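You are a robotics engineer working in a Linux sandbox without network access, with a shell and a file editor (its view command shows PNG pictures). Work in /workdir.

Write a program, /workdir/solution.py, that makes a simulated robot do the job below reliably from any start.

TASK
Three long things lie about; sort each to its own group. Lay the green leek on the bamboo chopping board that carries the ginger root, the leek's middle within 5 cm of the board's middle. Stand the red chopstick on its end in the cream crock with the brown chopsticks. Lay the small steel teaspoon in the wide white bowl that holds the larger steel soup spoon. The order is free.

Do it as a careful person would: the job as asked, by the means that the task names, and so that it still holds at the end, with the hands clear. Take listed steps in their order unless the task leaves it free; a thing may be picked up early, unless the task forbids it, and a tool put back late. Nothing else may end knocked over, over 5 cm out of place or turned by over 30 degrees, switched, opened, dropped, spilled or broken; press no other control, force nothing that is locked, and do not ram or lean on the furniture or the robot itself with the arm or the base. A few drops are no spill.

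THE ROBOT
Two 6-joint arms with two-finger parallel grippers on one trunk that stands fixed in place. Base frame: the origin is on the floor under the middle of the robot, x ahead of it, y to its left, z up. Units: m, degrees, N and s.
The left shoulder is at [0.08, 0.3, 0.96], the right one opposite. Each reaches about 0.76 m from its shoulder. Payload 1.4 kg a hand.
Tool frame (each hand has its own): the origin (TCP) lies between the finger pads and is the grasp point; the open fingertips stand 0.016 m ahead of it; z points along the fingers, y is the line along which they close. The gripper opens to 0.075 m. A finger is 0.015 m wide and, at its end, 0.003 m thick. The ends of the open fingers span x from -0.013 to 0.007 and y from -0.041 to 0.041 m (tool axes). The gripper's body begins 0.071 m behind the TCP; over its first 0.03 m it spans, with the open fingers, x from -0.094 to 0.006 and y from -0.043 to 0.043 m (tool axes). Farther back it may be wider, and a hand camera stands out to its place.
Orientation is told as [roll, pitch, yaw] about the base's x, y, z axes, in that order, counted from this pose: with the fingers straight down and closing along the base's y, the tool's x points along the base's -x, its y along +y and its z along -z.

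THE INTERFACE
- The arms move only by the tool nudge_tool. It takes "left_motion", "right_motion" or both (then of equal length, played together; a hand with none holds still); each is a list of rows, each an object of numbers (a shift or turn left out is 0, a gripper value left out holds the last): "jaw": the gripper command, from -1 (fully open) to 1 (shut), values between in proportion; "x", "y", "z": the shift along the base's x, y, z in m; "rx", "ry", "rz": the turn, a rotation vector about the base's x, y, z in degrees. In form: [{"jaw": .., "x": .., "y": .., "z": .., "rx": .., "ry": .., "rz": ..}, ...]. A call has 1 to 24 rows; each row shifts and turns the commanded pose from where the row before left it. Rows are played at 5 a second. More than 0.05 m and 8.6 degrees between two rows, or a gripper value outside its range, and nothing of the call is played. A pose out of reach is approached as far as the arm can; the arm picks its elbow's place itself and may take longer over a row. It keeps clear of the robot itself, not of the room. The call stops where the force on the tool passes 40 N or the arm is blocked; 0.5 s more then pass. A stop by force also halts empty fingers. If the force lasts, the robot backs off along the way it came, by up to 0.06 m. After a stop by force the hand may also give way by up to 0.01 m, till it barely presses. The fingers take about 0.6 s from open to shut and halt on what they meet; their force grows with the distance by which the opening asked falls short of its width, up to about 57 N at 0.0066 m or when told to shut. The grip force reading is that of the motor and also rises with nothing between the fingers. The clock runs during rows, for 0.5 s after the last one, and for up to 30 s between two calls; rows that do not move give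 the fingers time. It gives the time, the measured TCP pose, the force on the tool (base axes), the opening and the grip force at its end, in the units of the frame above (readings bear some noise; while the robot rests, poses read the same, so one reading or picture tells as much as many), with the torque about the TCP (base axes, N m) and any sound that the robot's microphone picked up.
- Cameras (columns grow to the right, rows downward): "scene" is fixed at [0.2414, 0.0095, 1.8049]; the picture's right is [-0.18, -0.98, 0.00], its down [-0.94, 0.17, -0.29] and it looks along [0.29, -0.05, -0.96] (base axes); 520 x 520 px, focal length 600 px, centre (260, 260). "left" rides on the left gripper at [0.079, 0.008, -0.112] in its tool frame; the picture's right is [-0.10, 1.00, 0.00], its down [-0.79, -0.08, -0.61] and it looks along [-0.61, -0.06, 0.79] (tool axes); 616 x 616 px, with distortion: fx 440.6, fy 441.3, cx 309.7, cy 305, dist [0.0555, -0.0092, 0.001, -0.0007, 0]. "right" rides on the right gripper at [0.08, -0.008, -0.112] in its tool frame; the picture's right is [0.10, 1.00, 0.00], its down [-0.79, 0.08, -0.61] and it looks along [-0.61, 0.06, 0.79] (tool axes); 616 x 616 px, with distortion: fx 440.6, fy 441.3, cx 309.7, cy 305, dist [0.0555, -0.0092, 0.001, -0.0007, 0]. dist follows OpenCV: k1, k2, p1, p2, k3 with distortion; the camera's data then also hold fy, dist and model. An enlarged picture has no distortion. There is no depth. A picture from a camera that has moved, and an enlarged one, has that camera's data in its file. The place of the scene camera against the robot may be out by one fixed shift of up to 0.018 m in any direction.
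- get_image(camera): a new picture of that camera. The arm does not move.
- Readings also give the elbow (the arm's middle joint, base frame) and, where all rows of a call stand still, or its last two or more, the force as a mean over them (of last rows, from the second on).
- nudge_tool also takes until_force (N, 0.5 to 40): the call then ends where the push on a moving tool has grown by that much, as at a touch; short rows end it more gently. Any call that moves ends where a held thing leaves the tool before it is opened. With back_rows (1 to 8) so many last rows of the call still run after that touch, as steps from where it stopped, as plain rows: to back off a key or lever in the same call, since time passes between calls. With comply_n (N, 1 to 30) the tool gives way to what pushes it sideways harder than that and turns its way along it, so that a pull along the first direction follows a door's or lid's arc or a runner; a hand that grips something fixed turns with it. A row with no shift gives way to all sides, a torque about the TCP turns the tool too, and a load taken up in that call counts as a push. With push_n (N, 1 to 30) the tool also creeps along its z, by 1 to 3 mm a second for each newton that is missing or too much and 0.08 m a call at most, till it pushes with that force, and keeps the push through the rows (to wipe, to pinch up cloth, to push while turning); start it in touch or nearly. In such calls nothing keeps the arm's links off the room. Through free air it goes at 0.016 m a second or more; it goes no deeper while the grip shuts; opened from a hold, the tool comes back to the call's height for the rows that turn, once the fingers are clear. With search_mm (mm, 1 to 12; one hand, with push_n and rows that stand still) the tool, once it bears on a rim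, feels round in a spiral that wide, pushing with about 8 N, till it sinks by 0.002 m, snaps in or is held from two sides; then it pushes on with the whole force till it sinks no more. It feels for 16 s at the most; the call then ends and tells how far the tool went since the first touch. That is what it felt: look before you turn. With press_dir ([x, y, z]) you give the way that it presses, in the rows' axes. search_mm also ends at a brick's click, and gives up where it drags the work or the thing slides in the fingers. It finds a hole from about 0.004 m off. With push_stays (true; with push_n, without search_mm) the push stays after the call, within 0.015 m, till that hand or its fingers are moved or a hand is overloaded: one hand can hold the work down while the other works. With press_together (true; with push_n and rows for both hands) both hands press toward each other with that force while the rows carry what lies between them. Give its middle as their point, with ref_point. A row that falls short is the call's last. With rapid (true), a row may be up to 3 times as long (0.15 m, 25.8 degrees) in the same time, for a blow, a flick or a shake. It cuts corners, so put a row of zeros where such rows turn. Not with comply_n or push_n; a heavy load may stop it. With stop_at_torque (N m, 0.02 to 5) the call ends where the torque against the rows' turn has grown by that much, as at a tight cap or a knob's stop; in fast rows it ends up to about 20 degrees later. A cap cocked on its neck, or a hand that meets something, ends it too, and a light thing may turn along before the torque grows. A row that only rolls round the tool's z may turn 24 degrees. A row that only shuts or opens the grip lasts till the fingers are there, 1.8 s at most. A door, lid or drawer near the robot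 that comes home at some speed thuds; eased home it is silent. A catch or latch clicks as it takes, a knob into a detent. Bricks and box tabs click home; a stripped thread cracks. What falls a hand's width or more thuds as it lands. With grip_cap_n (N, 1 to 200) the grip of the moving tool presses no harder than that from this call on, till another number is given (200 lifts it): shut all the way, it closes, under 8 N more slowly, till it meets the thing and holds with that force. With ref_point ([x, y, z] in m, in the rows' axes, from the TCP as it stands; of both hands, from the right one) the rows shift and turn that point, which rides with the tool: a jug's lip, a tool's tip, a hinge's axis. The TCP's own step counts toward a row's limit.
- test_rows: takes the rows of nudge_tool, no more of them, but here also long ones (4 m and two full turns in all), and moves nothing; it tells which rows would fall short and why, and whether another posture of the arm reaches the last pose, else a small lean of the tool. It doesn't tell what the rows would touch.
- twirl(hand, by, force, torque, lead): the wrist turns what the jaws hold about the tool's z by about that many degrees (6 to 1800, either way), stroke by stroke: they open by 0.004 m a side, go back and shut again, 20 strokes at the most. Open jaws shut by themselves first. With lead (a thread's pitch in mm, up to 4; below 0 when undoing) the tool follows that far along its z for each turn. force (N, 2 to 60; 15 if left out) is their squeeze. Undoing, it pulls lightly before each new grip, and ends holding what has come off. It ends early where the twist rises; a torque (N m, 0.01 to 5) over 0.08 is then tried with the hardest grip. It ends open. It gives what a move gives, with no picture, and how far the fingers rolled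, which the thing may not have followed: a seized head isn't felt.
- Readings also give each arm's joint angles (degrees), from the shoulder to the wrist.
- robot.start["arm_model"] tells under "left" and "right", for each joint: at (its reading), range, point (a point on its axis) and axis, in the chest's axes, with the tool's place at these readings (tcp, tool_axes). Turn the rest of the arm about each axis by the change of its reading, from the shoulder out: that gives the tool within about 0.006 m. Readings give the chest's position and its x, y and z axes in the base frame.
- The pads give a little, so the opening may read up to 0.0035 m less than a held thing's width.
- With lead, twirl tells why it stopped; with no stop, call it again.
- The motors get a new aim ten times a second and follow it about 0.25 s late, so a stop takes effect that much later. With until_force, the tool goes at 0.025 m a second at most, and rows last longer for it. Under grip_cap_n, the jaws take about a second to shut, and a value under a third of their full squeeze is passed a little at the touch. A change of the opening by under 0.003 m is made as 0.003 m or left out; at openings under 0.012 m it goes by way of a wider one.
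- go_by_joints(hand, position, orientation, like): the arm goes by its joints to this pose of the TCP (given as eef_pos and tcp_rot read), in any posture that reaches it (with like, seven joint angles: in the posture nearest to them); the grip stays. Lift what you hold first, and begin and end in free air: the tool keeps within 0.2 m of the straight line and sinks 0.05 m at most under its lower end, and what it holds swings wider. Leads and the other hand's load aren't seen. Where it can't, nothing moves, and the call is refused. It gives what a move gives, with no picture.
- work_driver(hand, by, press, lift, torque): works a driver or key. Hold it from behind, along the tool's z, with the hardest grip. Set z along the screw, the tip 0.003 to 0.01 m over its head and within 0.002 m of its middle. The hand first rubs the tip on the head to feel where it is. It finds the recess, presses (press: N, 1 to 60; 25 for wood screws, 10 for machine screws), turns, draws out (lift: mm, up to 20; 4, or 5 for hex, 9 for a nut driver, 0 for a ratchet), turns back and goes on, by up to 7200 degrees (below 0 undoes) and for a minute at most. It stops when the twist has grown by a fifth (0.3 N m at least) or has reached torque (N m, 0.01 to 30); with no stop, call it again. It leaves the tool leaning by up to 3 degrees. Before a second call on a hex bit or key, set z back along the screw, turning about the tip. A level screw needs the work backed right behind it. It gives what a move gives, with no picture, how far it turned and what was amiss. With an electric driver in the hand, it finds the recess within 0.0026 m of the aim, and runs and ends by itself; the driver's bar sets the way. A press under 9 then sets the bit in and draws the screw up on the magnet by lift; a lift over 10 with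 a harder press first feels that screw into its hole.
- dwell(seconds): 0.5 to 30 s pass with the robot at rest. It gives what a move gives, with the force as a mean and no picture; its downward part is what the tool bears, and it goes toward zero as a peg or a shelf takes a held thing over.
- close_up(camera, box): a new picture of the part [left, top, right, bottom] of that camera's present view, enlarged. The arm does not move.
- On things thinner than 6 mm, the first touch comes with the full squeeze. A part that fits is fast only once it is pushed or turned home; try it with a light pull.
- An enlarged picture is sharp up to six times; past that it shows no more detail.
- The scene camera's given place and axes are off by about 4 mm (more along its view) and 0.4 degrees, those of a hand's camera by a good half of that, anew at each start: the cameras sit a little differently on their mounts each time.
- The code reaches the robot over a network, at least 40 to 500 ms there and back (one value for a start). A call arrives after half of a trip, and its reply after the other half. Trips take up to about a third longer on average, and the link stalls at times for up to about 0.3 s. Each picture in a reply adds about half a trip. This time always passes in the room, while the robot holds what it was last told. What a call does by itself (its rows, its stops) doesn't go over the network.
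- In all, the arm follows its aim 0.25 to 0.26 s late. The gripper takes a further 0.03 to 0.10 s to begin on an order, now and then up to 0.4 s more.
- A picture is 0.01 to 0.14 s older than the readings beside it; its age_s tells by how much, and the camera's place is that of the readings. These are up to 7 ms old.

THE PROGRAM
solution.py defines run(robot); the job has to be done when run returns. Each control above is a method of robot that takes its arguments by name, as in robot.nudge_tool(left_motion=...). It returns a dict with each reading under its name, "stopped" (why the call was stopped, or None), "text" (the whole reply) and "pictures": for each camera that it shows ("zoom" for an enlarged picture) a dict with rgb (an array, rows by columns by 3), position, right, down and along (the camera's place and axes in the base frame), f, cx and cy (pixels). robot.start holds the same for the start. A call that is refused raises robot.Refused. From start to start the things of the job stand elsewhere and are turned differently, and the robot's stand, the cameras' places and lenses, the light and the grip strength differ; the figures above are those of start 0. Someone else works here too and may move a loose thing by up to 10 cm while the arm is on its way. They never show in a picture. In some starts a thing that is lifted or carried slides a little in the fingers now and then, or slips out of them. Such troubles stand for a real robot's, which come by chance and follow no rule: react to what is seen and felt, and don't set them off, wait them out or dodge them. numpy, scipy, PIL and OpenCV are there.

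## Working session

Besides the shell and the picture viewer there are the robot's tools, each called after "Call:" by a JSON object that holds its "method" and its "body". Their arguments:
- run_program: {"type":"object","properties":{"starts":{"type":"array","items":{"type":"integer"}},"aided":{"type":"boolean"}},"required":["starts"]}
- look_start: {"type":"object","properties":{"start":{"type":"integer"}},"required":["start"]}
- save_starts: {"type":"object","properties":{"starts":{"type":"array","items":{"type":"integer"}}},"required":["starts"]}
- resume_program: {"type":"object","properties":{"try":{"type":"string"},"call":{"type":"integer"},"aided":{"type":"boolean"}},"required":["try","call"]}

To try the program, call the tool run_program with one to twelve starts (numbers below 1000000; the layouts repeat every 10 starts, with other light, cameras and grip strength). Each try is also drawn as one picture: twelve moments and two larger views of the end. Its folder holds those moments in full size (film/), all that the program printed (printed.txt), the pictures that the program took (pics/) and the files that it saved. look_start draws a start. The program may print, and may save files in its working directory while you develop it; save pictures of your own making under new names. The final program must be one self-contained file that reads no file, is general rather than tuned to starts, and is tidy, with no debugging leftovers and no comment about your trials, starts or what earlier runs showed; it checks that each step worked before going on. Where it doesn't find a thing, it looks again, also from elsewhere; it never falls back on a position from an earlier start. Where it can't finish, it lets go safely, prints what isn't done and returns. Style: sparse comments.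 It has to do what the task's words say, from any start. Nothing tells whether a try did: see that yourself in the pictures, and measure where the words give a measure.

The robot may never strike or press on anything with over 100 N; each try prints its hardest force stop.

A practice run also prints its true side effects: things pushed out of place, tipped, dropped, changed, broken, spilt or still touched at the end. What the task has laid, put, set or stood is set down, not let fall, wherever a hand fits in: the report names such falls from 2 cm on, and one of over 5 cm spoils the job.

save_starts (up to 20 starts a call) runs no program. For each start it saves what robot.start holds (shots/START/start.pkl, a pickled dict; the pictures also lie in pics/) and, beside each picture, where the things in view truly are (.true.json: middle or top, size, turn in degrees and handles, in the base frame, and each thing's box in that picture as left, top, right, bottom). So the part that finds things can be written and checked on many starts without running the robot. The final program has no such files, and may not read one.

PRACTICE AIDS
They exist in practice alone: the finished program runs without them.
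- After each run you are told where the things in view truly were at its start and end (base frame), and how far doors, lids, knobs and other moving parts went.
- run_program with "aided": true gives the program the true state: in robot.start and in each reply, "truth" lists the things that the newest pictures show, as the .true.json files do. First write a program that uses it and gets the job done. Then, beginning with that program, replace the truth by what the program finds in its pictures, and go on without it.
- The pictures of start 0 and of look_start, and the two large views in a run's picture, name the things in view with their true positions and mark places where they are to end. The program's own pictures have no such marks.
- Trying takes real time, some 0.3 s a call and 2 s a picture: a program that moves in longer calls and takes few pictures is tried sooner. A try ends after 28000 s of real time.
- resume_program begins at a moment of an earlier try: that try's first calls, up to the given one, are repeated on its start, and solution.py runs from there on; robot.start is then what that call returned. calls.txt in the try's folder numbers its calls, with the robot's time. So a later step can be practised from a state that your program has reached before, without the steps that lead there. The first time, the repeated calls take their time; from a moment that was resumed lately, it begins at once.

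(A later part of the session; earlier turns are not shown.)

```bash
cd /workdir/dev; ls -la; cat build.sh dev.sh; wc -l p*.py; cat p0_base.py p1_find.py
```

```text
total 430792
drwxr-xr-x 2 agent agent      4096 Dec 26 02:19 .
drwxr-xr-x 8 agent agent      4096 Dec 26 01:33 ..
-rw-r--r-- 1 agent agent        42 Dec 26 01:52 build.sh
-rw-r--r-- 1 agent agent 434623140 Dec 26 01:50 cache.pkl
-rw-r--r-- 1 agent agent       489 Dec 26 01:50 cache.py
-rw-r--r-- 1 agent agent      1113 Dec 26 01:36 cam.py
-rw-r--r-- 1 agent agent       402 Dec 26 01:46 data.py
-rw-r--r-- 1 agent agent       132 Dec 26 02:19 dev.sh
-rw-r--r-- 1 agent agent      3863 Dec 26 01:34 exp1.py
-rw-r--r-- 1 agent agent      1625 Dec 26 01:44 exp2.py
-rw-r--r-- 1 agent agent      2858 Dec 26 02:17 fake.py
-rw-r--r-- 1 agent agent      1814 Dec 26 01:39 fit0.py
-rw-r--r-- 1 agent agent      3481 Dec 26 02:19 harness.py
-rw-r--r-- 1 agent agent      1607 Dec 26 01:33 kin.py
-rw-r--r-- 1 agent agent      3267 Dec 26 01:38 loc0.py
-rw-r--r-- 1 agent agent   3107482 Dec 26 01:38 loc_004_start0.pkl
-rw-r--r-- 1 agent agent   3107486 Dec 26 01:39 loc_004_start3.pkl
-rw-r--r-- 1 agent agent     49590 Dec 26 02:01 mine.pkl
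-rw-r--r-- 1 agent agent       824 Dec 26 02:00 mine.py
-rw-r--r-- 1 agent agent      2113 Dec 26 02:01 mine2.py
-rw-r--r-- 1 agent agent      6803 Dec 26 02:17 p0_base.py
-rw-r--r-- 1 agent agent      9244 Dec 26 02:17 p1_find.py
-rw-r--r-- 1 agent agent      3231 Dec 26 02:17 p2_grain.py
-rw-r--r-- 1 agent agent      5145 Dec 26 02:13 p3_arm.py
-rw-r--r-- 1 agent agent      3429 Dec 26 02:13 p4_room.py
-rw-r--r-- 1 agent agent      6227 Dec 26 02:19 p5_move.py
-rw-r--r-- 1 agent agent     22363 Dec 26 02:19 p6_job.py
-rw-r--r-- 1 agent agent       395 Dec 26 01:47 show0.py
-rw-r--r-- 1 agent agent       550 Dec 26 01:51 show1.py
-rw-r--r-- 1 agent agent       360 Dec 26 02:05 show2.py
-rw-r--r-- 1 agent agent       737 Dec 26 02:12 show3.py
-rw-r--r-- 1 agent agent     56442 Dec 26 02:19 sol.py
-rw-r--r-- 1 agent agent       873 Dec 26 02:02 tfind.py
-rw-r--r-- 1 agent agent       277 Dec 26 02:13 tging.py
-rw-r--r-- 1 agent agent      1486 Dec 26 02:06 tloc.py
-rw-r--r-- 1 agent agent      1119 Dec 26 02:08 tprof.py
-rw-r--r-- 1 agent agent      1004 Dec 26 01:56 tsp.py
cd /workdir/dev; cat p[0-9]_*.py > sol.py
cd /workdir/dev; sh build.sh; cat sol.py harness.py > ../solution.py; python -m pyflakes sol.py 2>/dev/null; python -c "import sol"
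  186 p0_base.py
  204 p1_find.py
   67 p2_grain.py
  107 p3_arm.py
   71 p4_room.py
  136 p5_move.py
  448 p6_job.py
 1219 total
"""Sorts three long things: the teaspoon into the bowl, the chopstick into the crock, the leek onto the board.

All places are kept in the frame of the scene camera. A hand finds its true pose in that frame by matching
the counter's grain in its own picture with the grain in the scene picture.
"""
import collections
import copy
import itertools
import math

import cv2
import numpy as np
from scipy import fft, linalg
from scipy.spatial import cKDTree
from scipy.spatial.transform import Rotation

COUNTER = 0.80
UP = np.array([0.0, 0.0, 1.0])
MM = 0.001
ROUNDS = 14


class Trouble(Exception):
    """A step did not work; the scene has to be looked at anew."""


# ---------------------------------------------------------------- poses

def turn(axis, angle):
    angle = np.asarray(angle, float)
    i, j = (axis + 1) % 3, (axis + 2) % 3
    T = np.broadcast_to(np.eye(4), angle.shape + (4, 4)).copy()
    T[..., i, i] = T[..., j, j] = np.cos(angle)
    T[..., j, i] = np.sin(angle)
    T[..., i, j] = -np.sin(angle)
    return T


def shift(x=0.0, y=0.0, z=0.0):
    v = np.stack(np.broadcast_arrays(x, y, z), -1)
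    T = np.broadcast_to(np.eye(4), v.shape[:-1] + (4, 4)).copy()
    T[..., :3, 3] = v
    return T


def apply(T, points):
    return np.asarray(points, float) @ np.swapaxes(T[..., :3, :3], -1, -2) + T[..., None, :3, 3]


def nudged(T, step):
    """T after a shift and a turn about its own origin, both in base axes."""
    step = np.asarray(step, float)
    out = np.broadcast_to(T, np.broadcast_shapes(T.shape, step.shape[:-1] + (4, 4))).copy()
    spin = Rotation.from_rotvec(step[..., 3:].reshape(-1, 3)).as_matrix().reshape(step.shape[:-1] + (3, 3))
    out[..., :3, :3] = spin @ out[..., :3, :3]
    out[..., :3, 3] += step[..., :3]
    return out


def step_between(A, B):
    spin = Rotation.from_matrix(B[:3, :3] @ A[:3, :3].T).as_rotvec()
    return np.r_[B[:3, 3] - A[:3, 3], spin]


def lying(x, y, z, heading):
    return shift(x, y, z) @ turn(2, heading)


def heading_of(T):
    return math.atan2(T[1, 0], T[0, 0])


def options(*values):
    return [v.ravel() for v in np.meshgrid(*[np.asarray(v, float) for v in values], indexing="ij")]


def norm(v):
    return np.linalg.norm(v, axis=-1)


DOWN = turn(1, math.pi)


# ---------------------------------------------------------------- pictures

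def blur(image, sigma):
    return cv2.GaussianBlur(image, (0, 0), sigma)


def disc(radius):
    return cv2.getStructuringElement(cv2.MORPH_ELLIPSE, (2 * radius + 1, 2 * radius + 1))


def grow(mask, radius):
    return cv2.dilate(mask.astype(np.uint8), disc(radius)) > 0


class View:
    """A picture with its camera; `pose` has the picture's right, down and along as its axes."""

    def __init__(self, picture):
        self.rgb = np.asarray(picture["rgb"], np.float32)
        axes = np.array([picture["right"], picture["down"], picture["along"]], float).T
        self.pose = shift(*picture["position"])
        self.pose[:3, :3] = Rotation.from_matrix(axes).as_matrix()
        self.K = np.array([[picture["f"], 0, picture["cx"] - 0.5],
                           [0, picture.get("fy", picture["f"]), picture["cy"] - 0.5], [0, 0, 1.0]])
        self.dist = np.array(picture.get("dist", np.zeros(5)), float)
        self.open = np.ones(self.rgb.shape[:2], np.uint8)

    def pixels(self, points):
        d = (np.asarray(points, float) - self.pose[:3, 3]) @ self.pose[:3, :3]
        depth = np.maximum(d[..., 2], MM)
        x, y = d[..., 0] / depth, d[..., 1] / depth
        if self.dist.any():
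            k1, k2, p1, p2 = self.dist[:4]
            r2 = np.minimum(x * x + y * y, 1.5)
            gain = 1 + k1 * r2 + k2 * r2 * r2
            x, y = (x * gain + 2 * p1 * x * y + p2 * (r2 + 2 * x * x),
                    y * gain + 2 * p2 * x * y + p1 * (r2 + 2 * y * y))
        return np.stack([x * self.K[0, 0] + self.K[0, 2], y * self.K[1, 1] + self.K[1, 2]], -1)

    def sample(self, points):
        """The colours at a 2-D array of points, and which of the points are in sight."""
        uv = np.clip(self.pixels(points), -9, 9999).astype(np.float32)
        colour = cv2.remap(self.rgb, uv, None, cv2.INTER_LINEAR, borderMode=cv2.BORDER_REPLICATE)
        return colour, cv2.remap(self.open, uv, None, cv2.INTER_NEAREST) > 0

    def hide(self, points):
        hull = cv2.convexHull(np.clip(self.pixels(points), -5000, 5000).astype(np.int32))
        cv2.fillConvexPoly(self.open, hull, 0)

    def balance(self):
        """Takes out the colour cast; most of what a camera sees here is grey."""
        px = self.rgb[::4, ::4].reshape(-1, 3)
        px = px[(px.min(1) > 35) & (px.max(1) < 245)]
        gain = np.ones(3, np.float32)
        for limit in (0.3, 0.15):
            even = px * gain
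            grey = px[np.ptp(even, axis=1) < limit * even.max(1)]
            if len(grey) > 200:
                gain = np.median(grey.mean(1, keepdims=True) / grey, axis=0)
        self.rgb = self.rgb * gain
        return self


class Sheet:
    """A view redrawn on a plane: rows run along the plane's x, columns along its y."""

    def __init__(self, view, plane, size, cell=MM):
        self.plane, self.cell = plane, cell
        self.middle = np.round(np.array(size) / cell / 2)
        i, j = np.indices((2 * self.middle + 1).astype(int))
        self.points = self.place(i, j)
        self.rgb, self.seen = view.sample(self.points)

    def place(self, i, j):
        i, j = np.asarray(i, float)[..., None], np.asarray(j, float)[..., None]
        along = (i - self.middle[0]) * self.plane[:3, 0] + (j - self.middle[1]) * self.plane[:3, 1]
        return self.plane[:3, 3] + self.cell * along

    def pose(self, i, j, angle):
        return self.plane @ lying((i - self.middle[0]) * self.cell, (j - self.middle[1]) * self.cell, 0, angle)

    def grey(self):
        return np.log(self.rgb.mean(2) + 20)

    def hsv(self):
        hue, sat, val = cv2.split(cv2.cvtColor(blur(self.rgb, 0.7) / 255, cv2.COLOR_RGB2HSV))
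        return (hue + 60) % 360 - 60, sat, val


def stitch(whole, tiles, zoom):
    """One sharp view out of enlarged parts, each brought to the exposure of the whole picture."""
    view = View(whole)
    view.K[:2] *= zoom
    view.K[:2, 2] += (zoom - 1) / 2
    view.rgb = cv2.resize(view.rgb, None, fx=zoom, fy=zoom, interpolation=cv2.INTER_LINEAR)
    view.open = np.ones(view.rgb.shape[:2], np.uint8)
    for tile in map(View, tiles):
        warp = (view.K @ np.linalg.inv(tile.K))[:2]
        size = view.open.shape[::-1]
        part = cv2.warpAffine(tile.rgb, warp, size, borderMode=cv2.BORDER_REPLICATE)
        inside = cv2.warpAffine(tile.open, warp, size, flags=cv2.INTER_NEAREST) > 0
        view.rgb[inside] = part[inside] * (view.rgb[inside].mean(0) / part[inside].mean(0))
    return view.balance()


# ---------------------------------------------------------------- finding things

def ramp(value, low, high):
    return np.clip((value - low) / (high - low), 0, 1).astype(np.float32)


def edges(sheet):
    """Edge directions as complex numbers of twice their angle, so that light and dark sides count alike."""
    grey = blur(sheet.grey(), 0.4)
    z = ((cv2.Sobel(grey, -1, 0, 1) + 1j * cv2.Sobel(grey, -1, 1, 0)) / 8) ** 2
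    return -(blur(z.real, 1.1) + 1j * blur(z.imag, 1.1)) / (blur(np.abs(z), 1.3) + 0.02 ** 2)


def glitter(sheet):
    """Reflections in steel are finer than the counter's grain."""
    grey = sheet.grey()
    return ramp(blur(np.abs(blur(grey, 0.5) - blur(grey, 1.0)), 3), 0.006, 0.015)


def warm_grey(sheet):
    r, g, b = cv2.split(blur(sheet.rgb, 3))
    warmth = (r - b) / (g + 20)
    return ramp(warmth, -0.04, 0.05) * ramp(warmth, 0.3, 0.2)


def red(sheet):
    r, g, b = cv2.split(blur(sheet.rgb, 0.6))
    return ramp((r - g - 0.8 * np.abs(g - b)) / (r + 20), 0.03, 0.25)


def green(sheet):
    hue, sat, _ = sheet.hsv()
    return ramp(sat, 0.2, 0.35) * ((hue > 62) & (hue < 150))


def brown(sheet):
    hue, sat, _ = sheet.hsv()
    return ramp(sat, 0.25, 0.4) * ((hue > 15) & (hue < 50))


def brown_lines(sheet):
    return cv2.morphologyEx(brown(sheet), cv2.MORPH_TOPHAT, disc(6))


def lumps(sheet):
    grey = blur(sheet.grey(), 1)
    return ramp(blur(np.maximum(blur(grey, 6) - grey, 0), 3), 0.01, 0.06) * brown(sheet)


def pale(sheet):
    _, sat, val = sheet.hsv()
    return ramp(val, 0.3, 0.55) * ramp(sat, 0.35, 0.2)


def span(low, high, step=2 * MM):
    return np.arange(low, high + step / 2, step)


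def trace(corners, weight=1.0):
    """Marks along a line of complex corners: their places, weights and doubled directions."""
    run = np.r_[0, np.cumsum(np.abs(np.diff(corners)))]
    z = np.interp(span(0, run[-1]), run, corners)
    along = np.gradient(z).astype(complex)
    return np.stack([z, np.full(len(z), weight), (along / np.abs(along)) ** 2])


def stripes(start, end, offsets, weight=1.0):
    return np.hstack([trace([start + 1j * y, end + 1j * y], weight) for y in offsets])


def mirrored(*half):
    return np.hstack([trace(half), trace(np.conj(half))])


def ring(radius, weight=1.0, x=0.0):
    return trace(x + radius * np.exp(1j * np.linspace(0, 2 * math.pi, 90)), weight)


def frame(a, b, weight=1.0):
    return trace([a + 1j * b, -a + 1j * b, -a - 1j * b, a - 1j * b, a + 1j * b], weight)


class Kind:
    """The looks of a thing. A cue is a feature and the marks where it should show; all cues have to agree."""

    def __init__(self, name, *cues, height, enough, turns=range(0, 360, 3), cell=MM):
        self.name, self.height, self.enough, self.turns, self.cell = name, COUNTER + height, enough, turns, cell
        self.cues = [(feature, np.hstack(marks)) for feature, *marks in cues]
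        self.radius = max(np.abs(marks[0]).max() for _, marks in self.cues)

    def marks(self, angle, cell):
        spin = np.exp(1j * np.asarray(angle))[..., None]
        for feature, (z, weight, direction) in self.cues:
            weight = weight.real / np.maximum(weight.real, 0).sum()
            wanted = direction * spin ** 2 if feature is edges else 1 + 0j
            yield feature, z * spin / cell, weight * np.conj(wanted), np.maximum(weight, 0)

    def scan(self, fields, count):
        """The most likely places in a whole sheet, roughly."""
        k = round(2 * MM / self.cell)
        shape = next(iter(fields.values()))[::k, ::k].shape[:2]
        size = [fft.next_fast_len(n + int(self.radius / self.cell / k) + 2) for n in shape]
        spectra = {f: fft.fft2(blur(v, 0.35 * k)[::k, ::k, :2] @ np.array([1, 1j], np.complex64), size)
                   for f, v in fields.items()}
        best, angles = np.zeros(shape), np.zeros(shape)
        for angle in np.radians(self.turns):
            score = 1.0
            for feature, z, factor, _ in self.marks(angle, k * self.cell):
                kernel = np.zeros(size, np.complex64)
                np.add.at(kernel, (-np.round(z.real).astype(int), -np.round(z.imag).astype(int)), factor)
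                value = fft.ifft2(spectra[feature] * fft.fft2(kernel)).real
                score = score * np.maximum(value[:shape[0], :shape[1]], 0.01)
            angles[score > best] = angle
            best = np.maximum(best, score)
        for _ in range(count):
            i, j = np.unravel_index(best.argmax(), shape)
            yield k * i, k * j, angles[i, j]
            best[max(i - 5, 0):i + 6, max(j - 5, 0):j + 6] = 0

    def scores(self, fields, i, j, angle, least):
        """How well the thing fits at each of these places, judged by the part that is in sight."""
        total, count = 0.0, 0.0
        for feature, z, factor, share in self.marks(angle, self.cell):
            at = np.stack([j[:, None] + z.imag, i[:, None] + z.real], -1).astype(np.float32)
            found = cv2.remap(fields[feature], at, None, cv2.INTER_LINEAR)
            value = ((found[..., 0] + 1j * found[..., 1]) * factor).real.sum(1)
            sight = np.maximum((found[..., 2] * share).sum(1), least)
            total, count = total + sight * np.log(np.maximum(value / sight, 0.01)), count + sight
        return np.exp(total / count)

    def fit(self, view, plane, size=None):
        """The best pose on a plane and its score: within `size`, or else close to the plane's own pose."""
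        sheet = Sheet(view, plane, size or [2 * self.radius + 0.03] * 2, self.cell)
        seen = ~grow(~sheet.seen, 2)
        fields = {feature: feature(sheet) * seen for feature, _ in self.cues}
        fields = {f: np.dstack([v.real, v.imag, seen]).astype(np.float32) for f, v in fields.items()}
        results = []
        for place in self.scan(fields, 8) if size else [(*sheet.middle, 0.0)]:
            for reach in (4 * MM if size else 6 * MM, 1.5 * MM, 0.4 * MM):
                steps = np.linspace(-reach, reach, 9)
                turns = steps / self.radius if len(self.turns) > 1 else np.zeros(1)
                tried = options(place[0] + steps / self.cell, place[1] + steps / self.cell, place[2] + turns)
                score = self.scores(fields, *tried, 0.85 if size else 0.25)
                place = [v[score.argmax()] for v in tried]
            results.append((score.max(), place))
        score, place = max(results, key=lambda result: result[0])
        return sheet.pose(*place), score

    def find(self, view, plane, size=None):
        pose, score = self.fit(view, plane, size)
        return pose if score > self.enough else None

    def search(self, view):
        return self.find(view, shift(0.55, 0, self.height), (0.7, 1.1))


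SCOOP = (0.022 + 0.003j, 0.027 + 0.0065j, 0.035 + 0.0115j, 0.042 + 0.0135j, 0.049 + 0.014j, 0.057 + 0.0125j,
         0.064 + 0.009j, 0.069 + 0.004j, 0.07)
IN_SCOOP = np.hstack([stripes(0.034, 0.06, [-0.008, -0.004, 0, 0.004, 0.008]),
                      stripes(0.026, 0.07, [-0.021, 0.021], -0.6), stripes(0.076, 0.09, [-0.008, 0, 0.008], -0.6)])
TEASPOON = Kind(
    "teaspoon",
    (edges, mirrored(0.018 + 0.002j, 0.0023j, -0.05 + 0.0036j, -0.066 + 0.004j),
     stripes(-0.066, 0.018, [-0.009, 0.009], -0.5), stripes(-0.095, -0.074, [-0.003, 0.003], -1)),
    (edges, mirrored(*SCOOP), mirrored(*SCOOP[5:]), stripes(0.03, 0.064, [-0.019, 0.019], -0.5)),
    (glitter, IN_SCOOP), (warm_grey, IN_SCOOP), height=0.007, enough=0.45, cell=0.5 * MM)
SOUP_SPOON = Kind(
    "soup spoon",
    (edges, mirrored(0.040 + 0.0028j, 0.0035j, -0.06 + 0.005j, -0.083 + 0.0052j, -0.088 + 0.002j)),
    (edges, ring(0.0235, x=0.065)), height=0.088, enough=0.4)
CHOPSTICK = Kind(
    "red chopstick",
    (red, stripes(-0.119, 0.119, [0]), stripes(-0.119, 0.119, [-0.007, 0.007], -0.6),
     stripes(-0.136, -0.122, [0], -2), stripes(0.122, 0.136, [0], -2)), height=0.003, enough=0.5,
    turns=range(0, 360, 2))
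LEEK = Kind(
    "leek",
    (green, stripes(0.0, 0.21, [-0.007, 0.007]), stripes(0.0, 0.12, [-0.016, 0.016], -1),
     stripes(0.19, 0.216, [-0.016, 0.016]), stripes(0.22, 0.24, [-0.016, 0, 0.016], -1)),
    (pale, stripes(-0.21, -0.08, [-0.004, 0.004]), stripes(-0.21, -0.08, [-0.016, 0.016], -0.2)),
    height=0.029, enough=0.65)
BOARD = Kind(
    "chopping board",
    (brown, frame(0.164, 0.112), frame(0.155, 0.103), frame(0.13, 0.08), frame(0.171, 0.119, -1),
     frame(0.179, 0.127, -1)), height=0.018, enough=0.45)
BOWL = Kind(
    "white bowl",
    (edges, ring(0.095), ring(0.086, -0.4), ring(0.078, -0.4), ring(0.103, -0.4)),
    (pale, ring(0.09), ring(0.08), ring(0.07), ring(0.06), ring(0.102, -1)), height=0.085, enough=0.55, turns=[0])
CROCK = Kind(
    "crock",
    (edges, ring(0.0495), ring(0.0425)),
    (pale, ring(0.046), ring(0.038, -0.3)),
    (brown_lines, ring(0.035), ring(0.045), ring(0.055)), height=0.133, enough=0.27, turns=[0])
GINGER = Kind(
    "ginger root",
    (lumps, ring(0.008), ring(0.018), ring(0.026)), height=0.029, enough=0.15, turns=[0])
BROWN_STICKS = "brown chopsticks"
CHOPSTICK_END = Kind(
    "chopstick's end",
    (red, stripes(0.001, 0.11, [0]), stripes(0.0, 0.11, [-0.007, 0.007], -0.5), stripes(-0.016, -0.002, [0], -2)),
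    height=0, enough=0.45, turns=range(-50, 51, 2))
```

```bash
cd /workdir/dev; cat p2_grain.py p3_arm.py p4_room.py
```

```text
# ---------------------------------------------------------------- a hand's true pose

def grain(view):
    """The counter's grain as a view shows it, and where it shows."""
    sheet = Sheet(view, shift(0.6, 0, COUNTER), (0.8, 1.3))
    steep = view.pose[2, 3] - COUNTER > 0.3 * norm(sheet.points - view.pose[:3, 3])
    usable = (sheet.seen & steep & ~grow(blur(sheet.hsv()[1], 2) > 0.35, 2)).astype(np.float32)

    def mean(image, sigma):
        return blur(image * usable, sigma) / (blur(usable, sigma) + 1e-3)

    detail = mean(sheet.grey(), 1) - mean(sheet.grey(), 4)
    return sheet, detail / np.sqrt(mean(detail ** 2, 8) + 0.02 ** 2) * usable, usable


def match_grain(view, ground, reach, half):
    """Points of the counter, and the pixels where the view shows them."""
    sheet, texture, usable = grain(view)
    rim = half + reach
    ii, jj = np.nonzero(cv2.blur(usable, (2 * half + 1,) * 2)[rim:-rim, rim:-rim] > 0.75)
    stride = max(7, int(math.sqrt(len(ii) / 450)))
    chosen = (ii % stride == 0) & (jj % stride == 0)
    pairs = []
    for i, j in zip(ii[chosen] + rim, jj[chosen] + rim):
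        fit = cv2.matchTemplate(ground[i - rim:i + rim + 1, j - rim:j + rim + 1],
                                texture[i - half:i + half + 1, j - half:j + half + 1], cv2.TM_CCOEFF_NORMED)
        _, top, _, (b, a) = cv2.minMaxLoc(fit)
        if top > (0.35 if reach > 10 else 0.55) and 0 < min(a, b) and max(a, b) < 2 * reach:
            before, after = fit[[a - 1, a], [b, b - 1]], fit[[a + 1, a], [b, b + 1]]
            fine = (before - after) / (2 * (before + after - 2 * top) - 1e-6)
            pairs.append([i, j, i + a - reach + fine[0], j + b - reach + fine[1]])
    if len(pairs) < 12:
        return None
    pairs = np.array(pairs)
    _, agree = cv2.findHomography(pairs[:, :2], pairs[:, 2:], cv2.RANSAC, 2.5 if reach > 10 else 0.8)
    if agree is None or agree.sum() < 12:
        return None
    pairs = pairs[agree[:, 0] > 0]
    return sheet.place(*pairs[:, 2:].T), view.pixels(sheet.place(*pairs[:, :2].T))


def locate(view, tool, ground, doubt):
    """The tool's pose that makes the view fit the grain, its covariance and the points that were matched."""
    view, mount = copy.copy(view), np.linalg.inv(tool) @ view.pose
    step, hold = np.zeros(6), np.linalg.inv(doubt)

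    def pixels(points, at):
        view.pose = nudged(tool, at) @ mount
        return view.pixels(points).ravel()

    for reach, half in (45, 20), (6, 14), (3, 12):
        view.pose = nudged(tool, step) @ mount
        found = match_grain(view, ground, reach, half)
        if found is None:
            continue
        points, seen = found
        trust = min(1, 25 / len(points)) / (1.5 if reach > 10 else 0.4) ** 2
        for _ in range(4):
            now = pixels(points, step)
            slope = np.stack([pixels(points, step + d) - now for d in 1e-5 * np.eye(6)], 1) / 1e-5
            firmness = trust * slope.T @ slope + hold
            step = step + np.linalg.solve(firmness, trust * slope.T @ (seen.ravel() - now) - hold @ step)
    if found is None or np.std(seen.ravel() - now) > 1 or step @ hold @ step > 12:
        return None
    return nudged(tool, step), np.linalg.inv(firmness), points


# ---------------------------------------------------------------- the arms

UPPER, FORE, WRIST, STRAIGHT = 0.264, 0.252, 0.074, math.radians(13.8)
HAND = shift(0.044, 0, 0.166)
TIP = 0.016
WIDEST = 0.075
EMPTY = 0.0007
LOWEST = np.radians([-140, -88, 30, -88, -88, -118])
HIGHEST = np.radians([140, 118, 175, 88, 88, 118])


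def upright(x, y, z, heading=0.0, tilt=0.0):
    """A tool pose with the fingers down, tilted forward and turned by so many degrees."""
    return lying(x, y, z, math.radians(heading)) @ turn(1, -math.radians(tilt)) @ DOWN


class Body:
    """An arm's geometry, and what it has learned about the error of its readings."""

    def __init__(self, start, side):
        points = np.array(start["arm_model"][side]["point"]) + start["chest position"]
        self.base = np.array([*points[0, :2], points[1, 2]])
        self.fixes = []
        self.pull = None

    def frames(self, q):
        q = np.moveaxis(q, -1, 0)
        parts = (shift(*self.base) @ turn(2, q[0]), shift(0.02) @ turn(1, q[1]),
                 shift(z=UPPER) @ turn(1, q[2] - STRAIGHT), shift(z=FORE) @ turn(1, q[3] + STRAIGHT),
                 shift(z=WRIST) @ turn(0, q[4]), turn(2, q[5]), HAND)
        return list(itertools.accumulate(parts, np.matmul))

    def joints(self, read):
        x, y, z = np.moveaxis((read @ np.linalg.inv(HAND))[..., :3, 3] - self.base, -1, 0)
        swing = np.arctan2(y, x)
        M = turn(2, -swing) @ read
        pitch = np.arctan2(M[..., 0, 2], M[..., 2, 2]) % (2 * math.pi)
        out, up = np.hypot(x, y) - 0.02 - WRIST * np.sin(pitch), z - WRIST * np.cos(pitch)
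        cosine = (out ** 2 + up ** 2 - UPPER ** 2 - FORE ** 2) / (2 * UPPER * FORE)
        bend = np.arccos(np.clip(cosine, -1, 1))
        shoulder = np.arctan2(out, up) - np.arctan2(FORE * np.sin(bend), UPPER + FORE * np.cos(bend))
        return np.stack([swing, shoulder, bend + STRAIGHT, pitch - shoulder - bend - STRAIGHT,
                         np.arcsin(np.clip(-M[..., 1, 2], -1, 1)), np.arctan2(M[..., 1, 0], M[..., 1, 1])], -1)

    def sources(self, q):
        """How errors of the joints, and errors that are fixed, would move the tool."""
        *links, tool = self.frames(q)
        tcp = tool[:, :3, 3]

        def turning(axis, point):
            axis = np.broadcast_to(axis, tcp.shape)
            return np.concatenate([np.cross(axis, tcp - point), axis], 1)

        def sliding(way):
            return np.concatenate([np.broadcast_to(way, tcp.shape), 0 * tcp], 1)

        joints = [turning(F[:, :3, k], F[:, :3, 3]) for F, k in zip(links, (2, 1, 1, 1, 0, 2))]
        middle = np.array([0.5, 0, COUNTER])
        fixed = [0.03 * j for j in joints] + [0.04 * j * j[:, 2:3] for j in joints[1:4]]
        fixed += [sliding(way) for way in np.diag([0.012, 0.012, 0.004])] + [sliding(0.015 * (tcp - middle))]
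        fixed += [0.007 * turning(axis, middle) for axis in np.eye(3)]
        fixed += [0.003 * sliding(tool[:, :3, k]) for k in range(3)]
        fixed += [0.005 * turning(tool[:, :3, k], tcp) for k in range(3)]
        return np.stack(joints, -1), np.stack(fixed, -1)

    def covariance(self, qa, age_a, qb, age_b):
        (ja, fa), (jb, fb) = self.sources(qa), self.sources(qb)
        apart = norm(qa[:, None] - qb) ** 2
        like = 0.005 ** 2 * np.exp(-apart / 0.8) + 0.002 ** 2 * np.exp(-apart / 0.1 - np.abs(age_a[:, None] - age_b))
        both = (np.einsum("aip,bjp->aibj", fa, fb, optimize=True)
                + np.einsum("aip,bjp->aibj", ja, jb, optimize=True) * like[:, None, :, None])
        return both.reshape(6 * len(qa), 6 * len(qb))

    def learn(self, read, true, doubt):
        self.fixes.append((self.joints(read), step_between(read, true), doubt))
        q, errors, doubts = (np.array(v) for v in zip(*self.fixes))
        age = np.arange(len(q))[::-1]
        noise = linalg.block_diag(*(doubts + np.diag([0.0004] * 3 + [0.0005] * 3) ** 2))
        self.pull = q, age, np.linalg.solve(self.covariance(q, age, q, age) + noise, errors.ravel())

    def error(self, read):
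        if self.pull is None:
            return np.zeros(read.shape[:-2] + (6,))
        q = self.joints(read)
        flat = q.reshape(-1, 6)
        return (self.covariance(flat, np.zeros(len(flat)), *self.pull[:2]) @ self.pull[2]).reshape(q.shape)

    def true(self, read):
        return nudged(read, self.error(read))

    def reading(self, true):
        return nudged(true, -self.error(nudged(true, -self.error(true))))

    def slack(self, true):
        """How far the joints are from their limits at these poses."""
        q = self.joints(self.reading(true))
        return np.minimum(q - LOWEST, HIGHEST - q).min(-1)


def hand_outline(width):
    """The corners of the fingers and of the gripper's body, for masking them in the hand's own picture."""
    rows = ((0.018, -0.009, 0.005), (-0.024, -0.04, 0.019), (-0.06, -0.075, 0.03))
    parts = [[(x, side * (width / 2 + y), z) for z, back, thick in rows for x in (back, 0.009) for y in (-0.002, thick)]
             for side in (-1, 1)]
    return parts + [list(itertools.product((-0.1, 0.008), (-0.15, 0.15), (-0.075, -0.053)))]


# ---------------------------------------------------------------- keeping clear

def rod(a, b, step=4 * MM):
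    return np.linspace(a, b, int(norm(np.subtract(a, b)) / step) + 2)


def flat(marks, z=0.0):
    return np.stack(np.broadcast_arrays(marks[0].real, marks[0].imag, z), -1)[::2]


def lathe(*profile):
    return np.vstack([flat(ring(r), z) for a, b in zip(profile, profile[1:]) for r, z in rod(a, b)])


BOWL_WALL = ((0.004, -0.076), (0.031, -0.076), (0.049, -0.064), (0.064, -0.044), (0.0775, -0.024), (0.0935, -0.001))

# Each shape is a cloud of balls of one radius, in the thing's own frame.
SHAPES = {
    TEASPOON: (np.vstack([rod((-0.068, 0, -0.003), (0.018, 0, 0.003)), rod((0.035, 0, -0.004), (0.06, 0, -0.004)),
                          flat(mirrored(*SCOOP), 0.002) * (0.96, 0.8, 1)]), 0.003),
    SOUP_SPOON: (np.vstack([rod((-0.083, 0, -0.003), (0.04, 0, 0.005)), flat(ring(0.017, x=0.065), 0.004),
                            rod((0.05, 0, -0.003), (0.08, 0, -0.003))]), 0.007),
    CHOPSTICK: (rod((-0.117, 0, 0), (0.117, 0, 0)), 0.003),
    LEEK: (np.vstack([rod((-0.207, 0, 0), (0.15, 0, 0))] + [rod((0.15, 0, 0), (0.21, y, 0)) for y in (-0.011, 0.011)]),
           0.0115),
    BOARD: (np.vstack([flat(stripes(-0.164, 0.164, span(-0.112, 0.112, 4 * MM)), -0.003),
                       flat(frame(0.164, 0.112), -0.012)]), 0.003),
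    GINGER: (np.vstack([flat(ring(0.024)), flat(ring(0.01))]), 0.011),
    BOWL: (lathe(*BOWL_WALL), 0.002),
    CROCK: (lathe((0.047, -0.13), (0.047, -0.003)), 0.004),
    BROWN_STICKS: (lathe((0.04, 0.0), (0.068, 0.112), (0.01, 0.112)), 0.004),
}


def hand_balls(width):
    """Balls (x, y, z, radius) that cover a hand; those of the fingers come first."""
    balls = []
    for depth in (0.002, 0.007, 0.013, 0.02, 0.028, 0.037, 0.046, 0.056):
        radius = 0.002 + 0.16 * depth
        back = np.interp(depth, (0, 0.025, 0.04, 0.05, 0.058), (0.007, 0.022, 0.038, 0.058, 0.098))
        for x in np.linspace(radius - back, 0.007 - radius, int((back + 0.007) / radius / 1.7) + 1):
            balls += [(x, side * (width / 2 + radius), TIP - depth, radius) for side in (-1, 1)]
    balls += [(x, y, -0.072, 0.02) for x in (-0.077, -0.055, -0.033, -0.011) for y in (-0.028, 0, 0.028)]
    balls += [(-0.044, 0, z, 0.034) for z in (-0.1, -0.135, -0.17, -0.2)]
    return np.array(balls + [(x, 0, -0.112, 0.016) for x in (0.01, 0.035, 0.06)] + [(0.082, 0, -0.116, 0.026)])


def thing_balls(kind, pose=np.eye(4)):
    points, radius = SHAPES[kind]
    return np.c_[apply(pose, points), np.full(len(points), radius)]


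class Room:
    FAR = 0.08

    def __init__(self, clouds):
        self.clouds = [(cKDTree(points), radius) for points, radius in clouds]

    def gap(self, poses, balls, floor=True):
        """The free space round the balls at each of the poses; fingertips may meet the counter."""
        centres = apply(poses, balls[:, :3])
        gaps = np.full(centres.shape[:-1], self.FAR)
        for tree, radius in self.clouds:
            close = ((centres > tree.mins - self.FAR) & (centres < tree.maxes + self.FAR)).all(-1)
            distance = tree.query(centres[close], distance_upper_bound=self.FAR)[0] - radius
            gaps[close] = np.minimum(gaps[close], distance)
        if floor:
            gaps = np.minimum(gaps, np.where(balls[:, 3] > 0.007, centres[..., 2] - COUNTER, self.FAR))
        return (gaps - balls[:, 3]).min(-1)
```

```bash
cd /workdir/dev; cat p5_move.py harness.py
```

```text
# ---------------------------------------------------------------- moving

class Arm(Body):
    """Moves one arm to true poses. `read` and `aim` are in the robot's own terms."""

    def __init__(self, robot, side):
        super().__init__(robot.start, side)
        self.robot, self.side, self.sign = robot, side, 1 if side == "left" else -1
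        self.take(robot.start)
        self.aim = self.read
        self.mount = np.linalg.inv(self.read) @ View(robot.start["pictures"][side]).pose
        self.home = upright(0.22, 0.55 * self.sign, 1.0, 45 * self.sign, 10)
        self.load = self.hold = None
        self.counter = []

    @property
    def pose(self):
        return self.true(self.read)

    def take(self, reply):
        self.read = shift(*reply[self.side + "_eef_pos"])
        self.read[:3, :3] = Rotation.from_euler("xyz", reply[self.side + "_tcp_rot"], degrees=True).as_matrix()
        self.read = self.read @ DOWN
        self.width = reply[self.side + "_grip_width"]

    def balls(self):
        hand = hand_balls(self.width)
        return np.vstack([hand, thing_balls(self.load, self.hold)]) if self.load else hand

    def look(self, ground):
        """A picture from the hand, with the camera in its true place."""
        view = View(self.robot.get_image(camera=self.side)["pictures"][self.side])
        self.read = view.pose @ np.linalg.inv(self.mount)
        for part in hand_outline(self.width):
            view.hide(apply(self.read, part))
        view.balance().pose = self.pose @ self.mount
        found = locate(view, self.pose, ground, np.diag([0.02] * 3 + [0.07] * 3) ** 2)
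        if found:
            self.learn(self.read, *found[:2])
            self.counter.extend(found[2])
        view.pose = self.pose @ self.mount
        return view

    def send(self, aims, jaw=None, **limits):
        """Plays a row for each aim and one more that stands still."""
        steps = [step_between(a, b) for a, b in zip([self.aim, *aims], [*aims, aims[-1]])]
        rows = [dict(zip(("x", "y", "z", "rx", "ry", "rz"), np.r_[s[:3], np.degrees(s[3:])].tolist())) for s in steps]
        if jaw is not None:
            rows[0]["jaw"] = jaw
        calls = math.ceil(len(rows) / 24)
        for part in np.array_split(np.array(rows), calls):
            reply = self.robot.nudge_tool(**{self.side + "_motion": list(part)}, **limits)
            self.take(reply)
            if self.load and self.width < EMPTY:
                name, self.load, self.aim = self.load.name, None, self.read
                raise Trouble(f"the {name} slipped out of the fingers")
            if reply["stopped"]:
                self.aim = self.read
                raise Trouble(f"the {self.side} arm was stopped: {reply['stopped']}")
        self.aim = aims[-1]

    def follow(self, path, pace, steady=False):
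        """Eases along path(0..1); `steady` keeps the lead that the aim has over the arm at the start."""
        probe = path(np.linspace(0, 1, 21))
        steps = np.array([step_between(a, b) for a, b in zip(probe, probe[1:])])
        rate = 20 * max(norm(steps[:, :3]).max() / pace, norm(steps[:, 3:]).max() / min(5 * pace, 0.12))
        s = np.linspace(0, 1, int(1.5 * rate) + 3)[1:]
        s = s * s * (3 - 2 * s)
        lead = step_between(probe[0], self.aim) * (1 - (0 if steady else 1) * s[:, None])
        self.send(nudged(path(s), lead))

    def settle(self, goal, within):
        for _ in range(5):
            miss = step_between(self.read, self.reading(goal))
            if norm(miss[:3]) < within and norm(miss[3:]) < 0.02:
                return
            aim = nudged(self.aim, miss * min(1, 0.02 / norm(miss[:3]), 0.1 / norm(miss[3:])))
            if norm(step_between(self.read, aim)[:3]) > 0.03:
                return
            self.send([aim])

    def line(self, goal, pace=0.02, within=None, steady=False):
        start = self.read
        step = step_between(start, self.reading(goal))
        self.follow(lambda s: nudged(start, s[:, None] * step), pace, steady)
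        if within:
            self.settle(goal, within)

    def travel(self, goal, room, within=None):
        """Goes by the joints, in as high an arc as is needed to stay clear."""
        q0, q1 = self.joints(self.read), self.joints(self.reading(goal))

        def arc(lift):
            def path(s):
                q = q0 + s[:, None] * (q1 - q0)
                q[:, 1] -= lift * (1 - (2 * s - 1) ** 4)
                return self.frames(q)[-1]
            return path

        paths, gaps = [arc(lift) for lift in (0, 0.08, 0.16, 0.28, 0.42, 0.6)], []
        for path in paths:
            along = room.gap(self.true(path(np.linspace(0, 1, 41))), self.balls())
            gaps.append(min(along.min(), 0.03, along[0] - 0.002, along[-1] - 0.002))
        if max(gaps) < min(0.004, along[0] - 0.003):
            raise Trouble(f"no free way for the {self.side} arm")
        self.follow(paths[int(np.argmax(gaps))], 0.025 if self.load else 0.038)
        if within:
            self.settle(goal, within)

    def open(self, width):
        self.load = None
        self.send([self.aim] * 2, jaw=max(-1.0, 1 - 2 * width / WIDEST))

    def shut(self, force):
        self.send([self.aim] * 3, jaw=1.0, grip_cap_n=force)

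    def withdraw(self):
        """Draws the hand away from what it let go: upward, or backward if the fingers lie level."""
        pose = self.pose
        along = pose[:3, 2]
        if along[2] > -0.5:
            self.line(shift(*(-0.07 * along[:2] / norm(along[:2])), 0.01) @ pose)
        elif pose[2, 3] < 0.93:
            self.line(shift(z=min(0.1, 0.95 - pose[2, 3])) @ pose)

    def merit(self, room, poses, balls, least=0.003):
        """Rates candidates, each a column of poses to pass, by free space and joint travel left."""
        slack = self.slack(poses).min(0)
        gap = np.full(slack.shape, -1.0)
        for row, _ in enumerate(poses):
            alive = (slack > 0.04) & ((gap > least) | (row == 0))
            here = room.gap(poses[row][alive], balls)
            gap[alive] = np.minimum(gap[alive], here) if row else here
        return np.where(gap > least, 0.02 * np.tanh(gap / 0.012) + 0.04 * np.minimum(slack, 0.15), -np.inf)


# ======== development harness
import pickle as _pk, time as _tm, traceback as _tb
_LOG=[]; _VIEWS=[]
def _desc(T):
    e=Rotation.from_matrix((T@DOWN)[:3,:3]).as_euler('ZYX',degrees=True); return '(%.1f %.1f %.1f) h%.0f t%.0f l%.0f'%(*(T[:3,3]*1e3),e[0],-e[1],e[2])
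def _dth(T):
    e=Rotation.from_matrix(T[:3,:3]).as_euler('ZYX',degrees=True); return '(%.1f %.1f %.1f) h%.1f p%.1f r%.0f'%(*(T[:3,3]*1e3),*e)
class _Rob:
    def __init__(s,r): s._r=r; s.start=r.start; s.Refused=r.Refused; s.n=0
    def __getattr__(s,name):
        def f(**k):
            s.n+=1; r=getattr(s._r,name)(**k)
            if name=='nudge_tool':
                h='left' if 'left_motion' in k else 'right'; rows=k[h+'_motion']
                d=np.sum([[w.get(a,0) for a in 'xyz'] for w in rows],0)*1e3
                extra=[l for l in r['text'].split('\n') if not l.startswith(('time','left_','right_','chest')) and 'joints allow' not in l]
                _LOG.append('  #%d t%.0f %s n%d d(%.1f %.1f %.1f)%s -> (%.1f %.1f %.1f) F%s w%.1f g%.0f %s'%(s.n,r['time'],h[0],len(rows),*d,' jaw%.2f'%rows[0]['jaw'] if 'jaw' in rows[0] else '',*(np.array(r[h+'_eef_pos'])*1e3),np.round(r[h+'_wrist_force']).astype(int).tolist(),r[h+'_grip_width']*1e3,r[h+'_gripper_force'],' | '.join(extra)))
            elif name=='get_image':
                tr=['%s %s y%s t%s'%(t['name'][-9:],[round(v*1e3) for v in t['centre']],t.get('yaw'),t.get('tilt')) for t in r.get('truth',[]) if t['name'] in('leek','teaspoon','bamboo chopstick','noodle bowl','soup spoon','bamboo chopping board')]
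                _LOG.append('  #%d pic %s %s'%(s.n,k['camera'],'; '.join(tr)))
            return r
        return f
def _wrap(cls,name,after=None):
    old=getattr(cls,name)
    def new(self,*a,**k):
        if after is None: _LOG.append('%s %s'%(name,' '.join(getattr(x,'side',None) or getattr(x,'name','') for x in a if not isinstance(x,np.ndarray))))
        r=old(self,*a,**k)
        if after: after(self,r,*a,**k)
        return r
    setattr(cls,name,new)
def _fit(self,r,view,plane,size=None):
    _LOG.append('    fit %s%s %.2f%s %s'%(self.name,'' if size else ' near',r[1],'' if r[1]>self.enough else ' FAIL',_dth(r[0]) if size else 'd'+_dth(inverse(plane)@r[0])))
def _look(self,v,ground):
    _LOG.append('    look %s fixes%d %s'%(self.side,len(self.fixes),_desc(self.pose))); w=dict(rgb=np.clip(v.rgb,0,255).astype(np.uint8),pose=v.pose,K=v.K,dist=v.dist,open=v.open)
    _VIEWS.append((self.robot.n,self.side,w,self.pose,self.load and self.load.name,self.hold,self.width))
def _note(self,r,v):
    if v.rgb.shape[0]>1000 and len([x for x in _VIEWS if x[1]=='scene'])<1:
        _VIEWS.append((self.robot.n,'scene',dict(rgb=np.clip(v.rgb,0,255).astype(np.uint8),pose=v.pose,K=v.K,dist=v.dist,open=v.open),{getattr(k,'name',k):p for k,p in self.at.items()}))
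def _pick(self,r,arm,kind,grip): _LOG.append('    hold %s'%_dth(DOWN@arm.hold))
_wrap(Kind,'fit',_fit); _wrap(Arm,'look',_look); _wrap(Job,'note',_note); _wrap(Job,'pick',_pick)
for _n in('survey','pick','carry','lower','let_go','recover','sort_teaspoon','sort_chopstick','draw_chopstick','sort_leek','post_watcher','park'): _wrap(Job,_n)
_run=run; _print=print
def print(*a): _LOG.append('PRINT '+' '.join(map(str,a))); _print(*a)
def run(robot):
    try: _run(_Rob(robot))
    except Exception: _LOG.append(_tb.format_exc()); _print(_tb.format_exc()[-400:])
    open('log.txt','w').write('\n'.join(_LOG)+'\n'); _pk.dump(_VIEWS,open('views.pkl','wb'))
```

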